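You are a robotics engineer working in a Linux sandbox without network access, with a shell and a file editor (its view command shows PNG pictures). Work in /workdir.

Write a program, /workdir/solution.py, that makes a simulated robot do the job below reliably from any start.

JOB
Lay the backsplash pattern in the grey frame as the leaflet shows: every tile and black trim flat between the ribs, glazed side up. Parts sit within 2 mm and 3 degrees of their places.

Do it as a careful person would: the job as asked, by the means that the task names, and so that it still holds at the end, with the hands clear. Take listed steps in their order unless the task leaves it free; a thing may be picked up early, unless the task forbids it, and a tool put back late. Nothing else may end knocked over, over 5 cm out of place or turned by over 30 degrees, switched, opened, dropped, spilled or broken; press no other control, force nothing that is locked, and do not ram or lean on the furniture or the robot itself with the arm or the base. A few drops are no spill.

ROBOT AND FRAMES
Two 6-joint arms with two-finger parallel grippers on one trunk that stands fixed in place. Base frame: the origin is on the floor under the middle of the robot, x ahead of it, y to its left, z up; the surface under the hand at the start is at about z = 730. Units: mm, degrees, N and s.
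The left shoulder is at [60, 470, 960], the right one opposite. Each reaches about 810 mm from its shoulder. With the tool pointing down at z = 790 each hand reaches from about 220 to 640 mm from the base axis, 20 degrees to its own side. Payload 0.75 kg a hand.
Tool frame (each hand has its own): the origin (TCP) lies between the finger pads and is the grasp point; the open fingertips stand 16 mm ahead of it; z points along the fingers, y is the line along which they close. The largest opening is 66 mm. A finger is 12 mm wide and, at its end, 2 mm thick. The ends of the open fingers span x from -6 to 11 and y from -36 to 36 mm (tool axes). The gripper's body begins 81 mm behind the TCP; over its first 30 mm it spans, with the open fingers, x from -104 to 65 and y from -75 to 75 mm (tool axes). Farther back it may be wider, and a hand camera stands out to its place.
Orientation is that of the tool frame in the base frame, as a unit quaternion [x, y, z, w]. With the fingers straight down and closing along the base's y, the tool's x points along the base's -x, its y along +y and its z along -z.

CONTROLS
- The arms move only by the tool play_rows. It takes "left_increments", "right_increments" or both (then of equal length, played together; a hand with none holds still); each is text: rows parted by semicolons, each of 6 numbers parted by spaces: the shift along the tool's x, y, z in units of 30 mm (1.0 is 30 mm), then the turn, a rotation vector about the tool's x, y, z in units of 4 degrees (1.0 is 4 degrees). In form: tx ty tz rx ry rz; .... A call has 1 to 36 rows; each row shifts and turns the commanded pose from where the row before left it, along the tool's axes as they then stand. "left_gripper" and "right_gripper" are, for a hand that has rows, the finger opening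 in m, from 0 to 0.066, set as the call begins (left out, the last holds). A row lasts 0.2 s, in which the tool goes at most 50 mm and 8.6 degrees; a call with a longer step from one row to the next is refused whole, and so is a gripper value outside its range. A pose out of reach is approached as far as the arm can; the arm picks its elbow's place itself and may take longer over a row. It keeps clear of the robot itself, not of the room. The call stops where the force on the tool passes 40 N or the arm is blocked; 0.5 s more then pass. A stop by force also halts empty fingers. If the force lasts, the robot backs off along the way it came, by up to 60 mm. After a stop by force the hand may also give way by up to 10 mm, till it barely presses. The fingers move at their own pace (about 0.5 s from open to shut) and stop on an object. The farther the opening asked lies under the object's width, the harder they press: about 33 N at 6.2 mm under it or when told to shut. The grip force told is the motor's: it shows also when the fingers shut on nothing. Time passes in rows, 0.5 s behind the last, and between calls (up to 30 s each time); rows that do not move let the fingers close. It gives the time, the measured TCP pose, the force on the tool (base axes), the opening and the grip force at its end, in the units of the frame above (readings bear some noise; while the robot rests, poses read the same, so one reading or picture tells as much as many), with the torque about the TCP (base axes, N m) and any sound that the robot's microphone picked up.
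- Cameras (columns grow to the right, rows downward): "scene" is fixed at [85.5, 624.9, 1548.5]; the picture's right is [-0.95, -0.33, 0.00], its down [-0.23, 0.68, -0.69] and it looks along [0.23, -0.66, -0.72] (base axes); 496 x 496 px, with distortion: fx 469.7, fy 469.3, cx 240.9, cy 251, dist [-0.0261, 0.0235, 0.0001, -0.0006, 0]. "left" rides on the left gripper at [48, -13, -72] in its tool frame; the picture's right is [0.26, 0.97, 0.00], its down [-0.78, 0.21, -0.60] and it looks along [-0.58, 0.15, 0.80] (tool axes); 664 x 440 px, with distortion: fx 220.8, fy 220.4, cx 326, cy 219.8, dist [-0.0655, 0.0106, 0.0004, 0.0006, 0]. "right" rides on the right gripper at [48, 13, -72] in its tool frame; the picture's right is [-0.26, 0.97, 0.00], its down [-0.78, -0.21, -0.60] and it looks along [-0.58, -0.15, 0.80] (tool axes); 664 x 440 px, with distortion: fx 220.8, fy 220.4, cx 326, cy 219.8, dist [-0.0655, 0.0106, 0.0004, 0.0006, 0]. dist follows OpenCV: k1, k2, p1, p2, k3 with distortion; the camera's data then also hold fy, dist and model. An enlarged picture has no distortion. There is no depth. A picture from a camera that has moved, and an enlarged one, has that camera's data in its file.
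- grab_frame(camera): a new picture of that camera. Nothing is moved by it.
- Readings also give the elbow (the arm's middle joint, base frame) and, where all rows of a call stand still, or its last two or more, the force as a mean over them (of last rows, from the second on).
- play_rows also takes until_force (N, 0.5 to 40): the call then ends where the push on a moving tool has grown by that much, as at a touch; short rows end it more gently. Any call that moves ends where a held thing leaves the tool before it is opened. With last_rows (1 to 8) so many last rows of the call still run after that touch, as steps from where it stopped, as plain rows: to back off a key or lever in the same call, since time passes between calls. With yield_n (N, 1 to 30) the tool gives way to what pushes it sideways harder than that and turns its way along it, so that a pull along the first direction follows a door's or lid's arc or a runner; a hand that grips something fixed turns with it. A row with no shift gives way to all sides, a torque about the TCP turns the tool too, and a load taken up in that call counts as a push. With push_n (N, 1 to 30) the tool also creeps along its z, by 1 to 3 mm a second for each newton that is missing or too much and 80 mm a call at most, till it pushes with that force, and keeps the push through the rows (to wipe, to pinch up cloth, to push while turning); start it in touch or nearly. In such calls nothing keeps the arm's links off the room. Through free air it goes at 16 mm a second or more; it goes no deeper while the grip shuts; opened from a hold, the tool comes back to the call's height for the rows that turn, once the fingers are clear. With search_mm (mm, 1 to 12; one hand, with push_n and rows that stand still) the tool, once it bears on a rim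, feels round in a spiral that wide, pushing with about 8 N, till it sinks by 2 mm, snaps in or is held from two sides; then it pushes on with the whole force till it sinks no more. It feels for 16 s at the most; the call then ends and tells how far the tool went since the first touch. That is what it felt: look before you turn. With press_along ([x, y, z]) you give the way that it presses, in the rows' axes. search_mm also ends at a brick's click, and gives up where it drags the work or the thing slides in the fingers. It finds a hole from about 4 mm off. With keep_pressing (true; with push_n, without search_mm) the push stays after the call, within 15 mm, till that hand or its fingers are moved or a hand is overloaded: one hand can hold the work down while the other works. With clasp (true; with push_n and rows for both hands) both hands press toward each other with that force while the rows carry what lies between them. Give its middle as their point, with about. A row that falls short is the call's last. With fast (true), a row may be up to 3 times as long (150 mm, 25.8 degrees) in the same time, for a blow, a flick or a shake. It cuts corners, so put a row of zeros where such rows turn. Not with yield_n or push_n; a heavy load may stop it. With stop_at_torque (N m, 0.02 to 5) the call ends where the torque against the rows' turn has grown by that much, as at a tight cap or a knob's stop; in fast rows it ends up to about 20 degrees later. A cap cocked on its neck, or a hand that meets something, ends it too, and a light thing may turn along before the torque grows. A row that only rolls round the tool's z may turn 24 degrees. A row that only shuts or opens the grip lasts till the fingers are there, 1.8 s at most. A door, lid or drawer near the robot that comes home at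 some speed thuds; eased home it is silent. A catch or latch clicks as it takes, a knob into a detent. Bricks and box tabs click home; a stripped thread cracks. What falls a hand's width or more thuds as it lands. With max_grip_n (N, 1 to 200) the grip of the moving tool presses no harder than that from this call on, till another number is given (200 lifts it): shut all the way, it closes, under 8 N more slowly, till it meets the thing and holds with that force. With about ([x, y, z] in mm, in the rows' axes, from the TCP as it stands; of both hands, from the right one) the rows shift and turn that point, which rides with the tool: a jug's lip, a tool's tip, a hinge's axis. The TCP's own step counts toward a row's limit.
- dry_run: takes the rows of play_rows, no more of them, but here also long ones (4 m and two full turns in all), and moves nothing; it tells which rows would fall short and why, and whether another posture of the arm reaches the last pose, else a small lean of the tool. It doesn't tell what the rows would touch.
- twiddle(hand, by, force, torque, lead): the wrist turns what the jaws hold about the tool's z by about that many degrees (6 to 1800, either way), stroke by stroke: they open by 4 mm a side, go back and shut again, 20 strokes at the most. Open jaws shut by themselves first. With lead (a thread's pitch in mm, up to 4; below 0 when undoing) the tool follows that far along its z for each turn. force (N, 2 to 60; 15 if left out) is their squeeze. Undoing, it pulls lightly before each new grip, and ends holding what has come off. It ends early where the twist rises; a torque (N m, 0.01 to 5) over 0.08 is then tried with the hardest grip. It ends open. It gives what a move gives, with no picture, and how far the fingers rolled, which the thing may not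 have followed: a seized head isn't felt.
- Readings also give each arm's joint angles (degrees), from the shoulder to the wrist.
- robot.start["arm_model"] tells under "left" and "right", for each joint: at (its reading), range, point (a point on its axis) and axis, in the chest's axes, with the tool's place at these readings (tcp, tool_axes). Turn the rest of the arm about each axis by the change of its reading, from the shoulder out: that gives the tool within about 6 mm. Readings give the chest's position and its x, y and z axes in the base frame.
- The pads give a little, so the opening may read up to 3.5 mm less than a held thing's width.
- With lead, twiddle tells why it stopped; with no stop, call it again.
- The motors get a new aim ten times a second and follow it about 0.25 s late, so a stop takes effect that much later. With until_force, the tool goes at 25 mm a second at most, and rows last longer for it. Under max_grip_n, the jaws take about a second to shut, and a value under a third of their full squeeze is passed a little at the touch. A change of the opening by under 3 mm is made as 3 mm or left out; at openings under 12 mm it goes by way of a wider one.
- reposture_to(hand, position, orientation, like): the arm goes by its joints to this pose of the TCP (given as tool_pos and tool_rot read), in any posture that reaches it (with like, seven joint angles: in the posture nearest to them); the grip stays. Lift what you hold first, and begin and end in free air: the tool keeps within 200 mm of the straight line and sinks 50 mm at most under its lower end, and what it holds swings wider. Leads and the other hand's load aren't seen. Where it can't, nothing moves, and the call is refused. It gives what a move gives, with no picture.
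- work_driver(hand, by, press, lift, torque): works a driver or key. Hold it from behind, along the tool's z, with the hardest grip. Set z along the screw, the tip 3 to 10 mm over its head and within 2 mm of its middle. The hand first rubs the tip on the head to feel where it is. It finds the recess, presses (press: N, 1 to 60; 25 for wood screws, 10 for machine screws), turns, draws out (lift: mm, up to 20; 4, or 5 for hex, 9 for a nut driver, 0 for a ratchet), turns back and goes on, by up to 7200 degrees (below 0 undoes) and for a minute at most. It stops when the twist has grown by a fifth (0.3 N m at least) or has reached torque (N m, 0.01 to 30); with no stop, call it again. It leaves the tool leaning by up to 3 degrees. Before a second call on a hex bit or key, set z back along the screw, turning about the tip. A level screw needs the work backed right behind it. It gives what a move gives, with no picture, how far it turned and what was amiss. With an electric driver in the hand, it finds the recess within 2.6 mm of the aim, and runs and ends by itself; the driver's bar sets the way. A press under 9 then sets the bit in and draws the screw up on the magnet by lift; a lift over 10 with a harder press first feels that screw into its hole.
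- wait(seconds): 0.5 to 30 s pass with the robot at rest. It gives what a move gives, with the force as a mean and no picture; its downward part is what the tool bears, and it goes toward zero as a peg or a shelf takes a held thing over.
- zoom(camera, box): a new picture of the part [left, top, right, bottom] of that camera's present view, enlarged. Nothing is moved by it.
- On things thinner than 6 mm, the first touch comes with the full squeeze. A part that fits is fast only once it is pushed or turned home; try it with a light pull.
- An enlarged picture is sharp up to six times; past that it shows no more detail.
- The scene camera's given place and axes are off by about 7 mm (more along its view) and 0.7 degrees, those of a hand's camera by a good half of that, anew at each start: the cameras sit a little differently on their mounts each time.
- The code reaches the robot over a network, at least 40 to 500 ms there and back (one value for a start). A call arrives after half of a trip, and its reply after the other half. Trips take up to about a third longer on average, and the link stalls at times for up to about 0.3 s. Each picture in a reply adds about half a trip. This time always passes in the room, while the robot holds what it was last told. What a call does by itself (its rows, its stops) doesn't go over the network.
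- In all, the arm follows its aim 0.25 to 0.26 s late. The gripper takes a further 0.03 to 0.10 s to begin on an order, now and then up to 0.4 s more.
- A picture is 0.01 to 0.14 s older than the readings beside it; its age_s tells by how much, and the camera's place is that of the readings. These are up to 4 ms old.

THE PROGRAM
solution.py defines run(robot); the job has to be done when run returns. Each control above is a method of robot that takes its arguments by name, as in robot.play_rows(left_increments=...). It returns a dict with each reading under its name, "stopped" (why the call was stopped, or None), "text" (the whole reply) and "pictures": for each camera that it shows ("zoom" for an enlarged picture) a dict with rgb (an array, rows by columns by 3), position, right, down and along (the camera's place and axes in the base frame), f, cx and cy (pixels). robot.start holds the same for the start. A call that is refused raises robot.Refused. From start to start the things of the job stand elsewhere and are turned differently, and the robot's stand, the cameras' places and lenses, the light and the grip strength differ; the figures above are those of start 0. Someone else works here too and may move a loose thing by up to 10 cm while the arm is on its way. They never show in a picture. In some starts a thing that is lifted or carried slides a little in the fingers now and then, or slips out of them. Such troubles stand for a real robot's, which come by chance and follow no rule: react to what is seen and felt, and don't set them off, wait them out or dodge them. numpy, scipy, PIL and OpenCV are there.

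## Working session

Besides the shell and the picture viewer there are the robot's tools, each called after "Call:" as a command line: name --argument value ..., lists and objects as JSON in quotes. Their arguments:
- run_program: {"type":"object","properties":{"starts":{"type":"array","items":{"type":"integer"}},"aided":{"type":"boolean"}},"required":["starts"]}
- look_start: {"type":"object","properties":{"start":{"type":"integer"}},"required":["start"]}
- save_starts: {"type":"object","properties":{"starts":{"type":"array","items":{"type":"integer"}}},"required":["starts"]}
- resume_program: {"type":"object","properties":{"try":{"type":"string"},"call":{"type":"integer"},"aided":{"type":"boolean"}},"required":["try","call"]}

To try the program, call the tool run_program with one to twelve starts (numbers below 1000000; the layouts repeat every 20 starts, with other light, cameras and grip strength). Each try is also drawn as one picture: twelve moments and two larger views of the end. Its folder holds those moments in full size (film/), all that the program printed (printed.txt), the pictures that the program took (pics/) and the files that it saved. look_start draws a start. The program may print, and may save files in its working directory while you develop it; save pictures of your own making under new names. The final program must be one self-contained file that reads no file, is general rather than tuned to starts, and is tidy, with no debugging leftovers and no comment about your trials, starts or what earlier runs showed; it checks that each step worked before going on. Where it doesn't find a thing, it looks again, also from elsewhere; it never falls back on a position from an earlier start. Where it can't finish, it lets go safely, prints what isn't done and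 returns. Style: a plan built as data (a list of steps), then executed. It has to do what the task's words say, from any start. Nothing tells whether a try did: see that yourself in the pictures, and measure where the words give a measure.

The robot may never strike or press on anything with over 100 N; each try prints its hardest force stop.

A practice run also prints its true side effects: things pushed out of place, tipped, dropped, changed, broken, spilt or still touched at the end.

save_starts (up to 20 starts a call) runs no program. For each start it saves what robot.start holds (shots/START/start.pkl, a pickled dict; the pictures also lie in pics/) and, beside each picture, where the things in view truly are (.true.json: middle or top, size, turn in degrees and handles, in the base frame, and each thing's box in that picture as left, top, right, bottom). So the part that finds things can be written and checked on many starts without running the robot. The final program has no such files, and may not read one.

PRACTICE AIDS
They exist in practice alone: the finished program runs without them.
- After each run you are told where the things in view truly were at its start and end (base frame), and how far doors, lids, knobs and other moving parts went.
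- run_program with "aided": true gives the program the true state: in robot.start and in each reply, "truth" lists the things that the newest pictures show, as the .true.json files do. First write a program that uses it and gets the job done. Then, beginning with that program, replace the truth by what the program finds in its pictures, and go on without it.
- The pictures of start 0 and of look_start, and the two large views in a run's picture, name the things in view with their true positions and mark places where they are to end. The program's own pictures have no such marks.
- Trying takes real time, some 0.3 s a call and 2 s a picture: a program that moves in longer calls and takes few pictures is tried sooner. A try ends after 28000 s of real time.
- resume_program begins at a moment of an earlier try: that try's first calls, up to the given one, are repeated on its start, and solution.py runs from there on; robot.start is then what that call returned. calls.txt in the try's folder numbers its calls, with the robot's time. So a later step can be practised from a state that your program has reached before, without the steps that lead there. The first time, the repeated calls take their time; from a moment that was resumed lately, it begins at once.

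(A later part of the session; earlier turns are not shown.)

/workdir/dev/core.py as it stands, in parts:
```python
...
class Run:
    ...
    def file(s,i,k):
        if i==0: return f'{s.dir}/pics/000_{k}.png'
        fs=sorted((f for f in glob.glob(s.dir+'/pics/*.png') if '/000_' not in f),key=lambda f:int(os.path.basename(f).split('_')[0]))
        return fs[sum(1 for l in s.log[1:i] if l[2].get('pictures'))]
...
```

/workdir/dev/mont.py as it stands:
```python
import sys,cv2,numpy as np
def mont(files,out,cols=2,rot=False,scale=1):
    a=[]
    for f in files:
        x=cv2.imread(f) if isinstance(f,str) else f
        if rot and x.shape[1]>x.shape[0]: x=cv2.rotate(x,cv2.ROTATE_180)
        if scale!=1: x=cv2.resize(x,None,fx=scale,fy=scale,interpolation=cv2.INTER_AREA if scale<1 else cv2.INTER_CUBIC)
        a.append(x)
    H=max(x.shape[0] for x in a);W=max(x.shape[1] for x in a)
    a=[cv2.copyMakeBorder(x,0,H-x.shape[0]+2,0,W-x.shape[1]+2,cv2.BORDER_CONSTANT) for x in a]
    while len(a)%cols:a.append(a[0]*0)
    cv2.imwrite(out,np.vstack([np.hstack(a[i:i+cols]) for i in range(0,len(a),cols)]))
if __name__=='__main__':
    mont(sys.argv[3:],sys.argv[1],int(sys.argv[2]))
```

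```bash
cd /workdir/dev; cat src/50_plan.py src/60_job.py; cat e5.py; cat core.py; cat t10.py
```

```text
# ---------------------------------------------------------------- choosing grips

HAND_BULK = np.vstack([box_corners((-100, 65), (-75, 75), (-81, -111)), box_corners((-45, 45), (-95, 95), (-115,)),
                       box_corners((-50, 50), (-50, 50), (-HAND,))])
HAND_UNDERSIDE = box_corners((-104, 0, 65), (-75, -35, 0, 35, 75), (-81,))
FINGER_OUTSIDE = np.array([corner + height * edge for height in (0, 6, 14)
                           for corner, edge in ((TIP_OUTER, EDGE_OUTER), (TIP_FAR + (0, 1.7, 0), (-0.37, 0.44, -1)))
                           for edge in [np.array(edge)]])
TRUNK_FRONT = 135.0
PICK_HOVER, LAY_HOVER = 32.0, 16.0
LEANS = (0, 8, 16, 22, 27, 31, 35, 38)


def clear_of_trunk(pose, margin=0.0):
    return apply(pose, HAND_BULK)[:, 0].min() > TRUNK_FRONT + margin


def viewpoint(arm, target, distance, yaw=0.0):
    """A pose within reach from which the camera sees the target in the clear part of its picture."""
    aim = camera_mount(arm.side)[:3, 3] + distance * np.array([-0.2, 0.0, 0.98])
    bearing = np.degrees(np.arctan2(*(target - shoulder(arm.side))[1::-1]))
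    options = [(abs(lean) + 25 * swing, tool_pose(target, yaw + swing * wrap(bearing - yaw), lean) @ motion(*-aim))
               for lean in range(-20, 55, 5) for swing in (0, 0.25, 0.5, 0.75, 1)]
    poses = [pose for _, pose in sorted(options, key=lambda option: option[0])]
    return next((pose for pose in poses if arm.reaches(pose, 4) and clear_of_trunk(pose, 25)), None)


@dataclass(frozen=True)
class Grip:
    """A pinch across a part's width: the tool's lean along the part, and how far off the middle it is."""
    lean: float
    offset: float

    @property
    def cost(self):
        return self.lean + 0.25 * abs(self.offset)

    def tool_in_part(self, part):
        pose = tool_pose((0, 0, 0), lean=self.lean)
        lowest = apply(pose, [TIP_NEAR, TIP_FAR])[:, 2].min()
        return shifted(pose, (self.offset - apply(pose, TIP)[0], 0, -lowest - (7.5 if part.is_trim else 5.0)))


def grips(part):
    offsets = {"short trim": (0, -45), "long trim": (0, -55, -110)}.get(part.shape, (0,))
    return sorted((Grip(lean, offset) for lean in LEANS for offset in offsets), key=lambda grip: grip.cost)


@dataclass
class Entry:
    """How a part enters its place: tipped, one corner first, and then drawn into that corner of the ribs."""
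    cell: np.ndarray
    toward: np.ndarray
    roll: float
    pitch: float
    slack: np.ndarray

    def corner(self, part):
        return part.size * (*self.toward / 2, -1)

    def landing(self, part):
        """The part's pose in the frame as its low corner touches down."""
        corner = self.corner(part)
        return (self.cell @ motion(*corner - (*self.toward * self.slack, 0), -self.toward[1] * self.roll,
                                   self.toward[0] * self.pitch) @ motion(*-corner))


class Planner:
    """Chooses arms and grips that are within reach and clear of everything, for the parts as they lie."""

    def __init__(self, arms, frame, parts):
        self.arms, self.frame, self.parts = arms, frame, parts

    def fits(self, arm, pose, hover, part, opening=None):
        if not (arm.reaches(pose, 1) and arm.reaches(raised(pose, hover), 0.5) and clear_of_trunk(pose)):
            return False
        body = apply(pose, HAND_UNDERSIDE)
        fingers = apply(pose, np.vstack([on_finger(FINGER_OUTSIDE, sign, width) for sign in (1, -1)
                                         for width in (part.size[1], opening)])) if opening else body
        return body[:, 2].min() > self.frame[2, 3] + RIB_HEIGHT + 8 and not any(
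            other.contains(body, 8).any() or other.contains(fingers, 1.5).any()
            for other in self.parts if other is not part)

    def pick_turn(self, arm, part, pose, grip):
        """The best turn for taking the part at this pose with this grip, or None."""
        tools = {turn: pose @ motion(rz=turn) @ grip.tool_in_part(part) for turn in part.turns}
        turns = sorted(tools, key=lambda turn: abs(arm.joints_for(tools[turn])[5]))
        return next((turn for turn in turns if self.fits(arm, tools[turn], PICK_HOVER, part, part.size[1] + 14)), None)

    def entries(self, part, place):
        """The ways into a place, with their costs."""
        length, width, height = part.size
        laid = [other for other in self.parts if other.place and other is not part]
        for turn, end, side in itertools.product(part.turns, (1, -1), (1, -1)):
            cell = place.pose @ motion(rz=turn)

            def taken(xs, ys):
                spots = apply(self.frame @ cell, box_corners(xs, ys, (6 - height,)))
                return any(other.contains(spots).any() for other in laid)

            low_side, high_side = (taken((-length / 4, length / 4), (sign * (width / 2 + 8),)) for sign in (side, -side))
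            high_end = taken((-end * (length / 2 + 8),), (0,))
            slack = np.array([1.5 if high_end else 3.5, 4.0 if part.is_trim else 3.0])
            if part.is_trim:
                if cell[:2, 1] @ cell[:2, 3] * side < 0:
                    for roll in (10, 14, 18, 22):
                        yield (2 * (roll - 10) + 10 * high_end + 6 * (end < 0),
                               Entry(cell, np.array([end, side]), roll, np.degrees(4.5 / length), slack))
            else:
                for roll in (10, 13, 17, 21)[high_side:]:
                    yield (1.5 * (roll - 10) + 15 * high_end + 60 * low_side,
                           Entry(cell, np.array([end, side]), roll, np.degrees(3.8 / length), slack))

    def ways_in(self, arm, part, place):
        """For each grip with which this arm can lay the part: the cost, the grip and the best entry."""
        entries, ways = sorted(self.entries(part, place), key=lambda option: option[0]), []
        for grip in grips(part):
            options = []
            for cost, entry in entries:
                tool = self.frame @ entry.landing(part) @ grip.tool_in_part(part)
                if (not options or cost < options[0][0]) and self.fits(arm, tool, LAY_HOVER + 20, part):
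                    joints = arm.joints_for(tool)
                    strain = abs(joints[5]) / 15 + max(0.0, 40 - joints[2]) / 2 + max(0.0, joints[1] - 66) * 2
                    options = sorted(options + [(cost + strain, entry)], key=lambda option: option[0])
            if options:
                ways.append((options[0][0] + grip.cost, grip, options[0][1]))
        return sorted(ways, key=lambda way: way[0])

    def rests(self, part, place):
        """Poses in which the part lies firm and level on the ribs or on laid tiles, clear of its own place."""
        tops = [apply(other.pose, sample_lines(rectangle(*other.size[:2] - 6), 6.0, 0.0)[0])
                for other in self.parts if other is not part]
        support = np.vstack([apply(self.frame, RIB_POINTS), *tops])
        loose = [other for other in self.parts if other is not part and (other.is_trim or not other.place)]
        for x, y, yaw in itertools.product(range(-84, 61, 12), range(-120, 121, 12), range(0, 180, 15)):
            if part.is_trim and yaw % 90 or part.shape == "square" and yaw >= 90:
                continue
            yield self.frame @ motion(x, y, 0, rz=yaw), support, loose

    def rest_pose(self, part, spot, support, loose):
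        below = apply(inv(spot), support)
        margins = (np.abs(below[:, :2]) - part.size[:2] / 2).max(1)
        if not (margins < -2).any():
            return None
        height = below[margins < 12, 2].max()
        firm = below[(margins < -2) & (below[:, 2] > height - 2), :2].astype(np.float32)
        if len(firm) < 3 or cv2.pointPolygonTest(cv2.convexHull(firm), (0.0, 0.0), True) < min(8, part.size[1] / 4):
            return None
        pose = raised(spot, height + part.size[2])
        outline = apply(pose, sample_lines(rectangle(*part.size[:2] + 24, -part.size[2]), 8.0, 0.0)[0])
        return None if any(other.contains(outline, 3).any() for other in loose) else pose

    def route(self, candidates, place):
        """The steps that bring one of these parts to its place: directly, or handed on over the frame."""
        ways = {arm: self.ways_in(arm, candidates[0], place) for arm in self.arms.values()}
        direct = [(cost + norm((part.pose - self.frame)[:2, 3]) / 100, [Step("lay", arm, part, grip, turn, place, entry)])
                  for arm in ways for cost, grip, entry in ways[arm] for part in candidates
                  for turn in [self.pick_turn(arm, part, part.pose, grip)] if turn is not None]
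        options = [min(direct, key=lambda option: option[0])] if direct else []
        for taker, giver in itertools.product(ways, ways):
            if ways[taker] and (not options or ways[taker][0][0] + HANDOVER_COST < options[0][0]):
                options += self.handover(giver, taker, candidates, ways[taker][:3], place)
        return min(options, key=lambda option: option[0])[1] if options else None

    def handover(self, giver, taker, candidates, ways, place):
        picks = [(grip, part, turn) for grip in grips(candidates[0]) for part in candidates
                 for turn in [self.pick_turn(giver, part, part.pose, grip)] if turn is not None]
        if not picks:
            return []

        def remoteness(option):
            return max(norm(option[0][:2, 3] - shoulder(arm.side)[:2]) for arm in (giver, taker))

        best, tried = [], 0
        for spot, support, loose in sorted(self.rests(picks[0][1], place), key=remoteness):
            rest = self.rest_pose(picks[0][1], spot, support, loose)
            if rest is None:
                continue
            tried += 1
            cost = next((cost for cost, grip, _ in ways if self.pick_turn(taker, picks[0][1], rest, grip) is not None), None)
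            for grip, part, turn in picks if cost is not None else ():
                if best and cost + grip.cost + HANDOVER_COST >= best[0][0]:
                    break
                rest_turn = self.pick_turn(giver, part, rest, grip)
                if rest_turn is not None:
                    best = [(cost + grip.cost + HANDOVER_COST,
                             [Step("hand on", giver, part, grip, turn, place, rest @ motion(rz=rest_turn))])]
            if tried > (60 if best else 300):
                break
        return best


HANDOVER_COST = 40.0


@dataclass
class Step:
    action: str
    arm: Arm
    part: Part
    grip: Grip
    turn: float
    place: Place
    target: object


# ---------------------------------------------------------------- looking

class Failure(Exception):
    """A step that did not work."""


class Cell:
    """The robot, and what it knows about the frame and the parts."""

    def __init__(self, robot):
        self.robot = robot
        self.arms = {side: Arm(robot, side) for side in SIDES}
        self.calibration = Calibration(self.arms)
        self.parts = []

    @property
    def frame(self):
        return self.calibration.frame

    def look(self, arm):
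        return View(arm, self.robot.grab_frame(camera=arm.side)["pictures"][arm.side])

    def park(self, arm):
        rest = tool_pose((340, 440 * SIDES[arm.side], 930))
        if norm((arm.pose - rest)[:3, 3]) > 30:
            arm.move(raised(arm.pose, max(0.0, 850 - arm.pose[2, 3])), rest, step=45)

    def use(self, side):
        """This arm, with the other one out of its way."""
        for other in self.arms.values():
            if other.side != side:
                self.park(other)
        return self.arms[side]

    def see_frame(self, view, hidden):
        fit = fit_frame(view, *self.calibration.expect(view), hidden)
        good = fit.support > 0.6 and fit.agreeing > 100
        if good:
            self.calibration.update(view, fit)
        print("frame", view.arm.side, fit.agreeing, fit.visible, self.calibration.frame_state, view.arm.offsets)
        return good

    def calibrate(self):
        for arm in self.arms.values():
            view = View(arm, self.robot.start["pictures"][arm.side])
            arm.mount_error = twist(camera_mount(arm.side) @ locate_fingers(view).pose)
        view = View(self.arms["left"], self.robot.start["pictures"]["left"])
        seen = inv(view.from_base) @ fit_frame(view, *self.calibration.expect(view), view.covered()).pose
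        self.calibration.frame_state[:2] = seen[:2, 3]
        self.calibration.covariance[:2, :2] = spread(20, 20)
        for side, sign in SIDES.items():
            arm = self.use(side)
            for spot, distance, yaw in (((-40, 40), 200, -10), ((-20, 70), 170, -70), ((-60, 20), 150, 10)):
                arm.move(viewpoint(arm, apply(self.frame, (spot[0], spot[1] * sign, 0)), distance, yaw * sign))
                view = self.look(arm)
                if self.see_frame(view, view.covered()) and arm.grey is None:
                    floor = view.project(apply(view.from_base @ self.frame, FLOOR_SPOTS))
                    arm.grey = np.median(view.at(view.rgb, floor[~view.at(view.covered(), floor)]), 0)


FLOOR_SPOTS = box_corners(np.arange(-1.5, 2) * GRID, np.arange(-2.5, 3) * GRID, (0,))

def grasp(part,k=0,lean=0,off=0,depth=5.5):
    G=part.pose@motion(rz=90*k)@motion(off,0,0)@DOWN@motion(ry=-lean)
    low=min(apply(G,[TIP_NEAR,TIP_FAR])[:,2]);mid=apply(G,TIP)
    return shifted(G,apply(part.pose@motion(rz=90*k),(off,0,0))-[mid[0],mid[1],low+depth])
def main(robot):
    import os;print(os.getcwd(),os.path.exists('/workdir/dev/e5.py'))
    c=Cell(robot);c.calibrate()
    def shot(arm,tag,zoom=None,**kw):
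        v=c.look(arm);note(robot,tag,side=arm.side,off=arm.offsets,me=arm.mount_error,grey=arm.grey,frame=c.frame,**kw)
        if zoom: robot.zoom(camera=arm.side,box=zoom);note(robot,tag+'z',side=arm.side,off=arm.offsets,me=arm.mount_error,grey=arm.grey,frame=c.frame,**kw)
        return v
    found={}
    for side,spots in(('right',[(30,-300),(-120,-330),(-170,0)]),('left',[(-170,0),(-130,320),(40,320)])):
        arm=c.use(side);found[side]=[]
        for sp in spots:
            P=viewpoint(arm,apply(c.frame,(*sp,0)),330);print(sp,P[:3,3],tilt(P));arm.move(P,step=45)
            v=shot(arm,'survey');ps=find_parts(v,v.covered());found[side]+=ps
            for p in ps: print('   ',p.colour,p.shape,twist(p.pose))
    def test(side,shape,colour,near,lean,off=0,depth=5.5,yaw=0):
        arm=c.use(side);p=min([p for p in found['left']+found['right'] if p.shape==shape and p.colour==colour],key=lambda p:norm(p.pose[:2,3]-apply(c.frame,(*near,0))[:2]))
        k=min(range(4) if shape=='square' else (0,2),key=lambda k:abs(wrap(heading(p.pose)+90*k-yaw)))
        G=lambda:grasp(p,k,lean,off,depth)
        print('TEST',side,shape,colour,lean,off,depth,arm.reaches(G()),robot.n)
        arm.move(raised(arm.pose,max(0,820-arm.pose[2,3])),raised(G(),60),opening=66 if 'trim' not in shape else 36)
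        for hgt in(60,25,8,0):
            arm.move(raised(G(),hgt)); 
            if hgt==0: arm.settle(G(),(2,1,2))
            v=shot(arm,'over',[166,40,498,260] if hgt in(25,0) else None,part=(p.colour,p.shape,p.pose))
            f=fit_part(v,p,v.from_base@p.pose,spread(3,3,2,.5,.5,2),v.covered());new=inv(v.from_base)@f.pose
            print(' h',hgt,'miss',twist(inv(raised(G(),hgt))@arm.pose),'fit',twist(inv(p.pose)@new),f.agreeing,f.visible,'lead',arm.lead)
            p.pose=motion(*new[:3,3],rz=heading(new))
        g=inv(arm.pose)@p.pose
        arm.grip(0);print(' closed',arm.opening,robot.last[side+'_finger_force']);arm.grip(0);print(' closed',arm.opening,robot.last[side+'_finger_force'])
        T=arm.pose
        for tag,P in(('shut',None),('lift',raised(T,25)),('moved',shifted(T,(40,0,40))),('back',raised(T,20))):
            if P is not None: arm.move(P)
            v=shot(arm,tag,[166,40,498,260] if tag=='lift' else None,part=(p.colour,p.shape,arm.pose@g))
            f=fit_part(v,p,v.from_tool@g,spread(4,2,3,3,6,3),v.covered());g2=inv(v.from_tool)@f.pose
            print(' ',tag,'in hand',twist(inv(g)@g2),f.agreeing,f.visible,arm.opening,'z',arm.pose[2,3]-T[2,3]);
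        arm.move(raised(T,6));arm.move(raised(T,-1),free=False);arm.grip(p.size[1]+12);arm.move(raised(T,50));shot(arm,'after',part=(p.colour,p.shape,p.pose))
    test('left','long','white',(-50,239),0)
    test('left','long','green',(68,239),30,depth=5.5)
    test('left','long trim','black',(-156,0),15,0,4.5,-90)
    test('left','long trim','black',(-156,0),30,-60,5,-90)
    test('left','long trim','black',(-156,0),30,-110,6,-90)
    test('right','square','blue',(-90,-325),0,depth=3.5)
    test('right','square','yellow',(-10,-325),35,depth=5.5)
    test('right','short trim','black',(0,-207),10,0,4)
import glob,os,pickle,json,sys,time
_d=os.path.dirname(os.path.abspath(__file__))
for _f in sorted(glob.glob(_d+'/src/[0-9]*.py')): exec(compile(open(_f).read(),_f,'exec'))
from mont import mont
np.set_printoptions(precision=2,suppress=True,linewidth=200)
class FakeRobot:
    def __init__(s,start): s.start=start
def bgr(v,k=1): return cv2.resize(v.rgb[...,::-1].astype(np.uint8),None,fx=k,fy=k,interpolation=cv2.INTER_CUBIC)
def dots(v,im,X,col=(0,0,255),k=1):
    for u in v.project(X[X[:,2]>10]):
        if abs(u).max()<5000: cv2.circle(im,tuple((((u+.5)*k-.5)*16).astype(int)),10,col,-1,cv2.LINE_AA,4)
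    return im
def outl(im,m,col=(0,255,0)):
    cv2.drawContours(im,cv2.findContours(m.astype(np.uint8),cv2.RETR_LIST,cv2.CHAIN_APPROX_NONE)[0],-1,col,1);return im
def shot(s): return pickle.load(open(f'/workdir/shots/{s}/start.pkl','rb'))
class Run:
    def __init__(s,n):
        s.dir=glob.glob(f'/workdir/runs/{n:03d}_*')[0];s.log,s.notes=pickle.load(open(s.dir+'/log.pkl','rb'))
    def picture(s,i,cam=None):
        k=cam or list(s.log[i][2]['pictures'])[0];p=dict(s.log[i][2]['pictures'][k]);p['rgb']=cv2.imread(s.file(i,k))[...,::-1].copy();return p
    def file(s,i,k):
        if i==0: return f'{s.dir}/pics/000_{k}.png'
        fs=sorted((f for f in glob.glob(s.dir+'/pics/*.png') if '/000_' not in f),key=lambda f:int(os.path.basename(f).split('_')[0]))
        return fs[sum(1 for l in s.log[1:i] if l[2].get('pictures'))]
    def reply(s,i):
        while 'left_tool_pos' not in s.log[i][2]: i-=1
        return s.log[i][2]
    def view(s,nt):
        a=Arm(FakeRobot(s.reply(nt['n'])),nt['side']);a.offsets=nt['off'].copy();a.mount_error=nt['me'].copy();a.grey=nt['grey'];return View(a,s.picture(nt['n']))
    def commands(s,h):
        T=reading(s.log[0][2],h)
        for i,(n,kw,r,_) in enumerate(s.log):
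            if n=='play_rows' and h+'_increments' in kw:
                for row in kw[h+'_increments'].split(';'): T=T@motion(*np.array(row.split(),float)*[30,30,30,4,4,4])
                yield i,T,reading(r,h),r
def show_part(v,p,pose,m,k=2,crop=True):
    e=part_edges(v,p,pose,m);im=bgr(v,k);dots(v,im,apply(pose,e.points),(0,0,255),k)
    for u in e.find(v,pose,4)[2]: cv2.circle(im,tuple((((u+.5)*k-.5)*16).astype(int)),12,(0,255,0),-1,cv2.LINE_AA,4)
    outl(im,cv2.resize(m.astype(np.uint8),None,fx=k,fy=k,interpolation=cv2.INTER_NEAREST),(255,128,0))
    if crop:
        u=v.project(apply(pose,e.points));c=((u.clip(0,[im.shape[1]/k,im.shape[0]/k]).min(0)+u.clip(0,[im.shape[1]/k,im.shape[0]/k]).max(0))/2*k).astype(int)
        x0=int(np.clip(c[0]-260,0,max(0,im.shape[1]-520)));y0=int(np.clip(c[1]-220,0,max(0,im.shape[0]-440)));im=im[y0:y0+440,x0:x0+520]
    return im
from core import *
def world(fx,fy,fyaw=0):
    F=motion(fx,fy,754,rz=fyaw);P=[]
    def add(c,s,x,y,yaw=0): P.append(Part(c,s,motion(fx+x,fy+y,742+SIZES[s][2],rz=yaw)))
    for c,x,y in(('white',-168,239),('white',-50,239),('green',68,239),('green',-168,322),('white',-50,322),('green',68,322),('green',-50,405),('white',68,405)): add(c,'long',x,y)
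    for c,x,y in(('blue',-170,-325),('blue',-90,-325),('yellow',-10,-325),('blue',70,-325),('blue',-170,-405),('yellow',-90,-405),('white',-10,-405),('white',70,-405)): add(c,'square',x,y)
    for y in(-207,-253): add('black','short trim',-5,y)
    for x in(-156,-201): add('black','long trim',x,0,90)
    return F,P
if __name__=='__main__':
  arms={h:Arm(FakeRobot(shot(0)),h) for h in SIDES}
  for fx,fy in eval(sys.argv[1]):
    F,P=world(fx,fy);print('==',fx,fy)
    for place in itertools.chain(*LEAFLET):
        t=time.time();out='';c=[p for p in P if not p.place and (p.colour,p.shape)==(place.colour,place.shape)]
        for k in range(3):
            r=Planner(arms,F,P).route(c,place)
            if not r: out+=' NONE';c[0].pose=F@place.pose;c[0].place=place;break
            s=r[0];out+=f' | {s.action} {s.arm.side} lean {s.grip.lean} off {s.grip.offset}'
            if s.action=='lay':
                e=s.target;out+=f' roll {e.roll} yaw {heading(e.cell):.0f} to {e.toward} q {s.arm.joints_for(F@e.landing(s.part)@s.grip.tool_in_part(s.part)).round()}';s.part.pose=F@place.pose;s.part.place=place;break
            s.part.pose=s.target;out+=f' at {twist(inv(F)@s.target)[[0,1,2,5]].round()}';c=[s.part]
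        print(f'{place.name:40s} {time.time()-t:4.1f}s',out)
```

View /workdir/start0/pics/000_left.png

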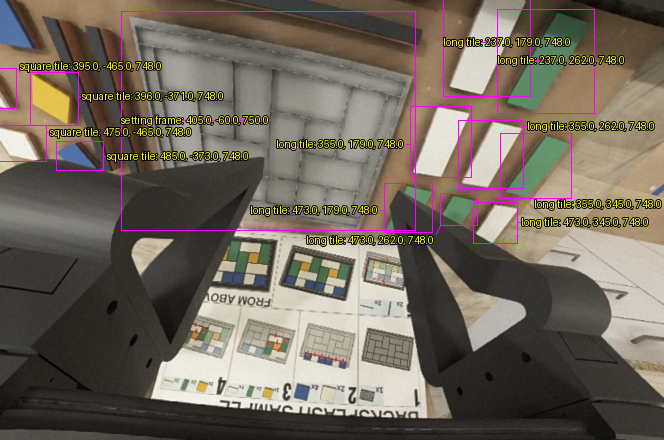

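```bash
cd /workdir; ls runs runs/008*; cat runs/008*/printed.txt | head -120; ls v | head -80
```

```text
runs:
002_start0
003_start7
004_start0
005_start3
006_start3
007_start0
008_start16

runs/008_start16:
calls.txt
film
film.png
log.pkl
pics
printed.txt
solution.py
/workdir/runs/008_start16 True
frame left 480 606 [461.68  41.52 754.25   1.95] [-1.51 -0.08  0.03  3.74 -1.64  0.44]
frame left 453 571 [464.08  39.93 753.82   1.17] [-1.37  0.43 -0.72  3.92 -1.49  1.26]
frame left 500 543 [462.23  41.38 754.37   0.57] [-1.42 -0.03 -0.04  4.09 -1.73  1.75]
frame right 420 510 [459.82  38.93 754.45   0.24] [ 0.84 -0.03 -0.64 -2.16 -1.21 -0.11]
frame right 248 562 [459.82  38.93 754.45   0.24] [ 0.84 -0.03 -0.64 -2.16 -1.21 -0.11]
frame right 247 513 [459.82  38.93 754.45   0.24] [ 0.84 -0.03 -0.64 -2.16 -1.21 -0.11]
(30, -300) [ 473.4  -273.74 1005.65] 0.0
    blue square [ 529.5  -283.43  760.21   -0.4    -0.2    90.19]
    yellow square [ 450.62 -283.86  765.86   -0.4    -0.1    87.34]
    yellow square [ 374.05 -361.89  765.2     0.11    0.86   87.32]
    white square [ 529.33 -361.4   762.4    -1.1     1.34  177.19]
    white square [ 451.45 -361.71  763.14   -0.21    1.5   178.34]
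    black short trim [ 453.52 -214.45  757.44    0.43    0.22    0.37]
(-120, -330) [ 323.53 -304.38 1005.65] 0.0
    blue square [ 526.75 -284.34  758.09   -0.36   -0.59   90.2 ]
    blue square [ 368.72 -285.31  760.54   -0.16   -0.34   93.29]
    blue square [ 291.13 -364.04  760.66   -0.28   -0.01    2.25]
    blue square [ 290.61 -285.85  762.26    0.1    -0.09    3.17]
    yellow square [ 446.04 -285.02  762.45   -0.84   -1.07   87.27]
    yellow square [ 368.34 -363.19  763.83   -1.11   -0.05   87.69]
    white square [ 525.69 -363.14  760.16   -2.37    0.64  177.46]
    white square [ 446.92 -363.21  761.39   -1.19   -0.51   88.2 ]
(-170, 0) [ 272.12   25.4  1005.65] 0.0
    blue square [ 292.48 -362.01  754.15    0.01    0.09    3.2 ]
    blue square [ 291.44 -280.53  757.16   -0.27    0.03    3.55]
    green long [290.2  361.68 758.97   1.17   0.01   0.01]
    white long [289.62 274.49 763.48   4.35   0.69   2.82]
    black long trim [303.79  38.89 759.88  -0.47  -0.82  90.31]
    black long trim [247.99  56.03 760.32   0.14  -0.59  88.93]
(-170, 0) [ 272.12   51.   1005.65] 0.0
    blue square [ 368.22 -281.57  757.21   -0.32   -0.1    93.56]
    blue square [ 289.33 -281.59  757.81    0.22    0.08   93.18]
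    green long [289.1  358.33 755.84   0.15   0.38   0.07]
    yellow square [ 449.11 -283.47  754.19    0.18   -0.13  177.2 ]
    white long [288.54 273.25 759.5    2.98   0.44   2.34]
    black long trim [300.94  39.51 763.12  -0.45   0.14  90.25]
    black long trim [246.48  54.4  759.79  -0.4   -0.08  88.83]
(-130, 320) [ 310.75  371.17 1005.65] 0.0
    green long [521.69 361.21 757.84  -0.06   0.98   0.37]
    green long [407.23 442.96 756.36   0.88  -0.64 178.09]
    green long [291.31 360.97 757.04   0.1    0.57   0.08]
    white long [519.17 441.68 760.24   0.85   0.29   2.1 ]
    white long [405.54 361.11 760.71  -0.11   0.68   3.07]
    white long [291.3  279.67 758.99  -1.87   0.6    2.04]
    black short trim [303.22 100.32 757.32  -0.92   0.38  90.04]
(40, 320) [ 480.75  371.9  1005.65] 0.0
    green long [528.   359.22 758.3    0.05   1.27   0.26]
    green long [411.64 441.22 756.35  -0.49  -1.37 177.92]
    white long [526.91 439.95 760.22   1.32   1.01   2.29]
TEST left long white 0 0 5.5 True 27
 h 60 miss [-0.61 -2.79  0.58  0.84 -0.14 -0.54] fit [ 5.07 -1.2  -4.49  0.21  0.56  0.23] 132 132 lead [-0.11 -0.49  0.02  1.08  0.07 -0.67]
 h 25 miss [ 0.1  -3.55 -0.72  0.56  0.16 -0.22] fit [ 0.62  0.31 -1.36  0.34  0.75 -0.02] 132 132 lead [ 0.11  0.47  0.28  1.54 -0.31 -0.83]
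 h 8 miss [ 1.91 -4.58  0.07  0.15  0.2   0.59] fit [ 0.07 -0.05 -0.29  0.26  0.63  0.02] 132 132 lead [ 0.06  0.44  0.25  1.53 -0.4  -0.94]
 h 0 miss [-1.25 -0.88 -0.21  0.12 -0.34  0.45] fit [ 0.37  0.01  0.31  0.08  0.6  -0.02] 132 132 lead [ 0.2   0.6  -0.67  1.39 -0.08 -0.91]
 closed 44.2 32.5
 closed 44.2 32.7
  shut in hand [-1.85 -1.2  -0.87  0.45  0.81 -0.23] 113 113 44.2 z 0.0
  lift in hand [-1.85 -1.22 -0.77  0.21  0.66 -0.24] 113 113 44.2 z 19.69908611879191
  moved in hand [-1.86 -1.22 -0.88  0.47  0.71 -0.2 ] 109 113 44.2 z 37.358441133805286
  back in hand [-1.86 -1.21 -0.76  0.13  0.72 -0.23] 113 113 44.2 z 18.46166652304896
TEST left long green 30 0 5.5 True 54
 h 60 miss [-0.46  1.97  0.65  0.09  0.05 -0.16] fit [ 1.02  0.72 -3.12 -0.23 -0.28 -0.05] 121 128 lead [-0.19  0.28 -0.34  2.76 -0.21 -2.03]
 h 25 miss [-4.08 -2.99  0.07  0.36 -0.31 -0.06] fit [-0.7   0.29 -0.46 -0.49  0.08 -0.53] 126 132 lead [ 0.09  0.15  0.78  3.71 -0.3  -2.82]
 h 8 miss [-0.55 -2.82 -0.67  0.49 -0.05 -0.27] fit [ 1.58  0.07 -0.15 -0.31  0.33  0.26] 122 132 lead [ 0.4   0.3   0.55  4.48 -0.   -3.29]
 h 0 miss [ 0.5  -0.45  0.16  0.09  0.3   0.26] fit [-1.85  0.3   0.43 -0.58 -0.38  0.22] 102 132 lead [ 0.38 -1.48 -0.07  3.24  0.46 -2.65]
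 closed 43.9 32.8
 closed 43.9 32.7
  shut in hand [-1.94 -1.09 -1.99 -1.17  0.21 -0.7 ] 94 104 43.9 z 0.0
  lift in hand [-1.97 -1.19 -1.9  -1.37  0.34 -0.93] 92 103 43.9 z 25.524714272899246
  moved in hand [-1.83 -1.14 -2.05 -1.3   0.32 -0.91] 94 103 43.9 z 39.73753374499029
  back in hand [-1.92 -1.16 -1.99 -1.35  0.34 -0.89] 92 103 43.9 z 20.82490213417384
TEST left long trim black 15 0 4.5 True 82
 h 60 miss [ 3.85  1.13  0.71 -0.4   0.87  0.11] fit [ 2.45  2.39  3.78 -0.08  0.2  -0.24] 168 227 lead [ 0.24  0.55  0.05 -0.11  0.2   0.21]
 h 25 miss [-1.07  0.68 -2.06 -0.27  0.43  0.3 ] fit [ 2.29 -0.28  0.24 -0.04  0.26 -0.03] 180 225 lead [ 0.41  0.63  0.62 -0.46 -0.5   0.58]
 h 8 miss [ 0.64  1.6  -0.32  0.02 -0.14 -0.19] fit [ 2.99  0.2   0.76 -0.08  0.09 -0.14] 188 227 lead [ 0.08  0.61  0.4   0.18 -0.19  0.04]
 h 0 miss [-0.48  0.8  -0.09 -0.02 -0.08 -0.1 ] fit [ 2.08 -0.04 -0.37 -0.05  0.27 -0.32] 196 227 lead [-0.02  0.54  0.56  0.13 -0.24  0.16]
 closed 13.5 32.8
 closed 13.5 33.6
  shut in hand [ 0.01  0.52  3.15 -0.87 -1.1   0.99] 70 79 13.5 z 0.0
  lift in hand [ 0.    0.36  2.84 -0.81  0.17  0.75] 78 78 13.5 z 22.740759773562218
  moved in hand [-0.    0.32  2.61 -0.74 -0.44  0.84] 78 80 13.5 z 39.82345952622279
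  back in hand [-0.    0.42  3.27 -0.92  0.38  0.78] 74 78 13.5 z 17.91453889424338
TEST left long trim black 30 -60 5 True 108
 h 60 miss [-0.35  1.34  0.15 -0.18 -0.32 -0.18] fit [ 2.38  0.88  0.7  -0.07 -0.28 -0.56] 230 269 lead [-0.09  0.57  0.53  0.13 -0.21  0.01]
 h 25 miss [ 1.01 -2.38 -0.73  0.18 -0.08  0.09] fit [-0.22 -0.35  0.07  0.01 -0.18  0.06] 281 287 lead [ 0.03  0.88 -0.    0.49 -0.3  -0.46]
 h 8 miss [ 1.3  -2.24  0.08  0.23  0.07 -0.01] fit [-0.05 -0.52 -0.33  0.02 -0.13 -0.  ] 283 294 lead [ 0.08  0.85 -0.66  0.58 -0.34 -0.52]
 h 0 miss [-0.2  -1.37  0.51  0.23  0.02  0.02] fit [-0.4   0.36 -0.09  0.02 -0.22 -0.1 ] 265 295 lead [ 0.17  0.77 -0.52  0.43 -0.46 -0.3 ]
 closed 13.2 33.6
 closed 13.2 33.2
  shut in hand [-0.    2.43  1.13 -0.65 -1.38  0.22] 73 81 13.2 z 0.0
  lift in hand [ 0.    2.52  1.83 -0.87 -0.49 -0.03] 79 81 13.2 z 24.509430372658585
  moved in hand [-0.01  0.41 -2.23  0.85  4.41 -2.4 ] 54 93 13.2 z 34.984984256822486
  back in hand [-0.    2.53  1.83 -0.87 -0.52 -0.02] 81 81 13.2 z 16.170148342155358
TEST left long trim black 30 -110 6 True 134
 h 60 miss [ 0.72  1.29 -1.21  0.04 -0.14 -0.23] fit [-1.5  -2.76  0.46 -0.06 -0.22  0.16] 289 326 lead [-0.49 -0.87  0.45  1.1  -0.52 -1.27]
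 h 25 miss [-0.84 -0.72 -1.    0.03  0.25 -0.02] fit [-1.14 -1.09 -0.75 -0.03 -0.18  0.14] 298 326 lead [-0.13  0.7   0.51 -0.1  -0.45  0.15]
 h 8 miss [-3.14  2.21 -0.14 -0.16  0.13 -0.23] fit [ 1.04  0.04  0.2  -0.03 -0.22 -0.15] 320 326 lead [ 0.15  0.58  0.21 -1.14 -0.44  1.53]
 h 0 miss [-1.36 -0.5   0.79 -0.21 -0.38 -0.13] fit [ 2.3   0.39 -0.16  0.07 -0.29 -0.03] 310 326 lead [ 0.27  0.53  0.35  1.4  -0.23 -1.18]
 closed 13.5 32.8
 closed 13.5 33.1
  shut in hand [ 0.   -0.59  0.78 -0.12 -0.39  0.36] 44 69 13.5 z 0.0
  lift in hand [-0.36 -0.34  2.24 -0.73 -0.87  0.84] 61 65 13.5 z 20.72614869133554
  moved in hand [-0.   -0.76  1.44 -0.29 -0.17  0.5 ] 37 69 13.5 z 35.29916462241579
  back in hand [-0.68 -0.36  2.16 -1.27 -0.75  0.79] 63 64 13.5 z 20.727067018952084
TEST right square blue 0 0 3.5 True 161
 h 60 miss [ 0.87 -1.38  0.87  0.16  0.41  0.22] fit [ 0.48 -2.91 -3.09  0.24 -0.05 -0.  ] 84 84 lead [ 0.25  0.29  0.8  -0.48 -0.3   0.25]
 h 25 miss [ 1.65 -0.41 -0.88  0.17  0.29 -0.97] fit [ 0.56 -1.03 -1.15 -0.34 -0.24  0.04] 84 84 lead [ 0.19  0.53  0.72 -0.46 -0.96  0.56]
 h 8 miss [-2.16 -0.9  -1.21 -0.23 -0.36 -0.31] fit [-0.01 -0.32 -0.21 -0.46 -0.08  0.07] 83 84 lead [-0.03  0.63 -0.29 -0.56 -0.56  0.93]
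 h 0 miss [-1.01  0.81 -0.93 -0.06 -0.12  0.08] fit [-0.49  0.1  -0.11 -0.56 -0.14  0.03] 83 84 lead [-0.19 -0.61 -0.26 -0.43 -0.62  0.11]
 closed 43.9 32.8
 closed 43.9 32.9
  shut in hand [ 1.51  1.52  0.43 -0.61 -1.65 -0.11] 64 66 43.9 z 0.0
  lift in hand [ 1.39  1.5   0.21 -0.94 -2.46  0.09] 63 66 43.9 z 23.247523991651065
  moved in hand [ 1.38  1.42 -0.18 -0.82 -1.8  -0.09] 66 67 43.9 z 38.42302074706629
  back in hand [ 1.42  1.5   0.23 -0.9  -2.21 -0.  ] 66 66 43.9 z 19.81649180885688
TEST right square yellow 35 0 5.5 True 190
 h 60 miss [ 3.26 -2.03  1.32  0.72  0.68 -0.37] fit [-0.28 -1.74 -7.37  0.34  0.02 -0.26] 84 84 lead [ 0.11  0.44  0.54 -2.35 -0.12  2.04]
 h 25 miss [-2.94  2.61 -2.26 -0.29 -0.08  0.39] fit [ 0.25 -0.08 -0.98  0.4   0.02  0.03] 83 84 lead [-0.46  0.95 -0.14 -3.23 -0.28  2.48]
 h 8 miss [ 0.12  2.18  0.27 -0.54  0.22 -0.  ] fit [-0.06 -1.03 -1.16 -0.4  -0.14  0.26] 75 84 lead [-0.38  0.74  0.68 -2.28  0.29  1.92]
a.png
b.png
lefts0.png
lefts10.png
m.png
scenes0.png
scenes12.png
scenes18.png
scenes6.png
```

```bash
cd /workdir/dev; cat > q1.py <<'E'
from core import *
r=Run(8)
ims=[]
for i,l in enumerate(r.log[:16]):
    if i and l[2].get('pictures'):
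        ims.append(cv2.imread(r.file(i,list(l[2]['pictures'])[0])))
print(len(ims))
cv2.imwrite('../v/a.png',np.vstack([np.hstack(ims[:2]),np.hstack(ims[2:4])]))
E
python3 q1.py; cat mont.py
```

```text
6
import sys,cv2,numpy as np
def mont(files,out,cols=2,rot=False,scale=1):
    a=[]
    for f in files:
        x=cv2.imread(f) if isinstance(f,str) else f
        if rot and x.shape[1]>x.shape[0]: x=cv2.rotate(x,cv2.ROTATE_180)
        if scale!=1: x=cv2.resize(x,None,fx=scale,fy=scale,interpolation=cv2.INTER_AREA if scale<1 else cv2.INTER_CUBIC)
        a.append(x)
    H=max(x.shape[0] for x in a);W=max(x.shape[1] for x in a)
    a=[cv2.copyMakeBorder(x,0,H-x.shape[0]+2,0,W-x.shape[1]+2,cv2.BORDER_CONSTANT) for x in a]
    while len(a)%cols:a.append(a[0]*0)
    cv2.imwrite(out,np.vstack([np.hstack(a[i:i+cols]) for i in range(0,len(a),cols)]))
if __name__=='__main__':
    mont(sys.argv[3:],sys.argv[1],int(sys.argv[2]))
```

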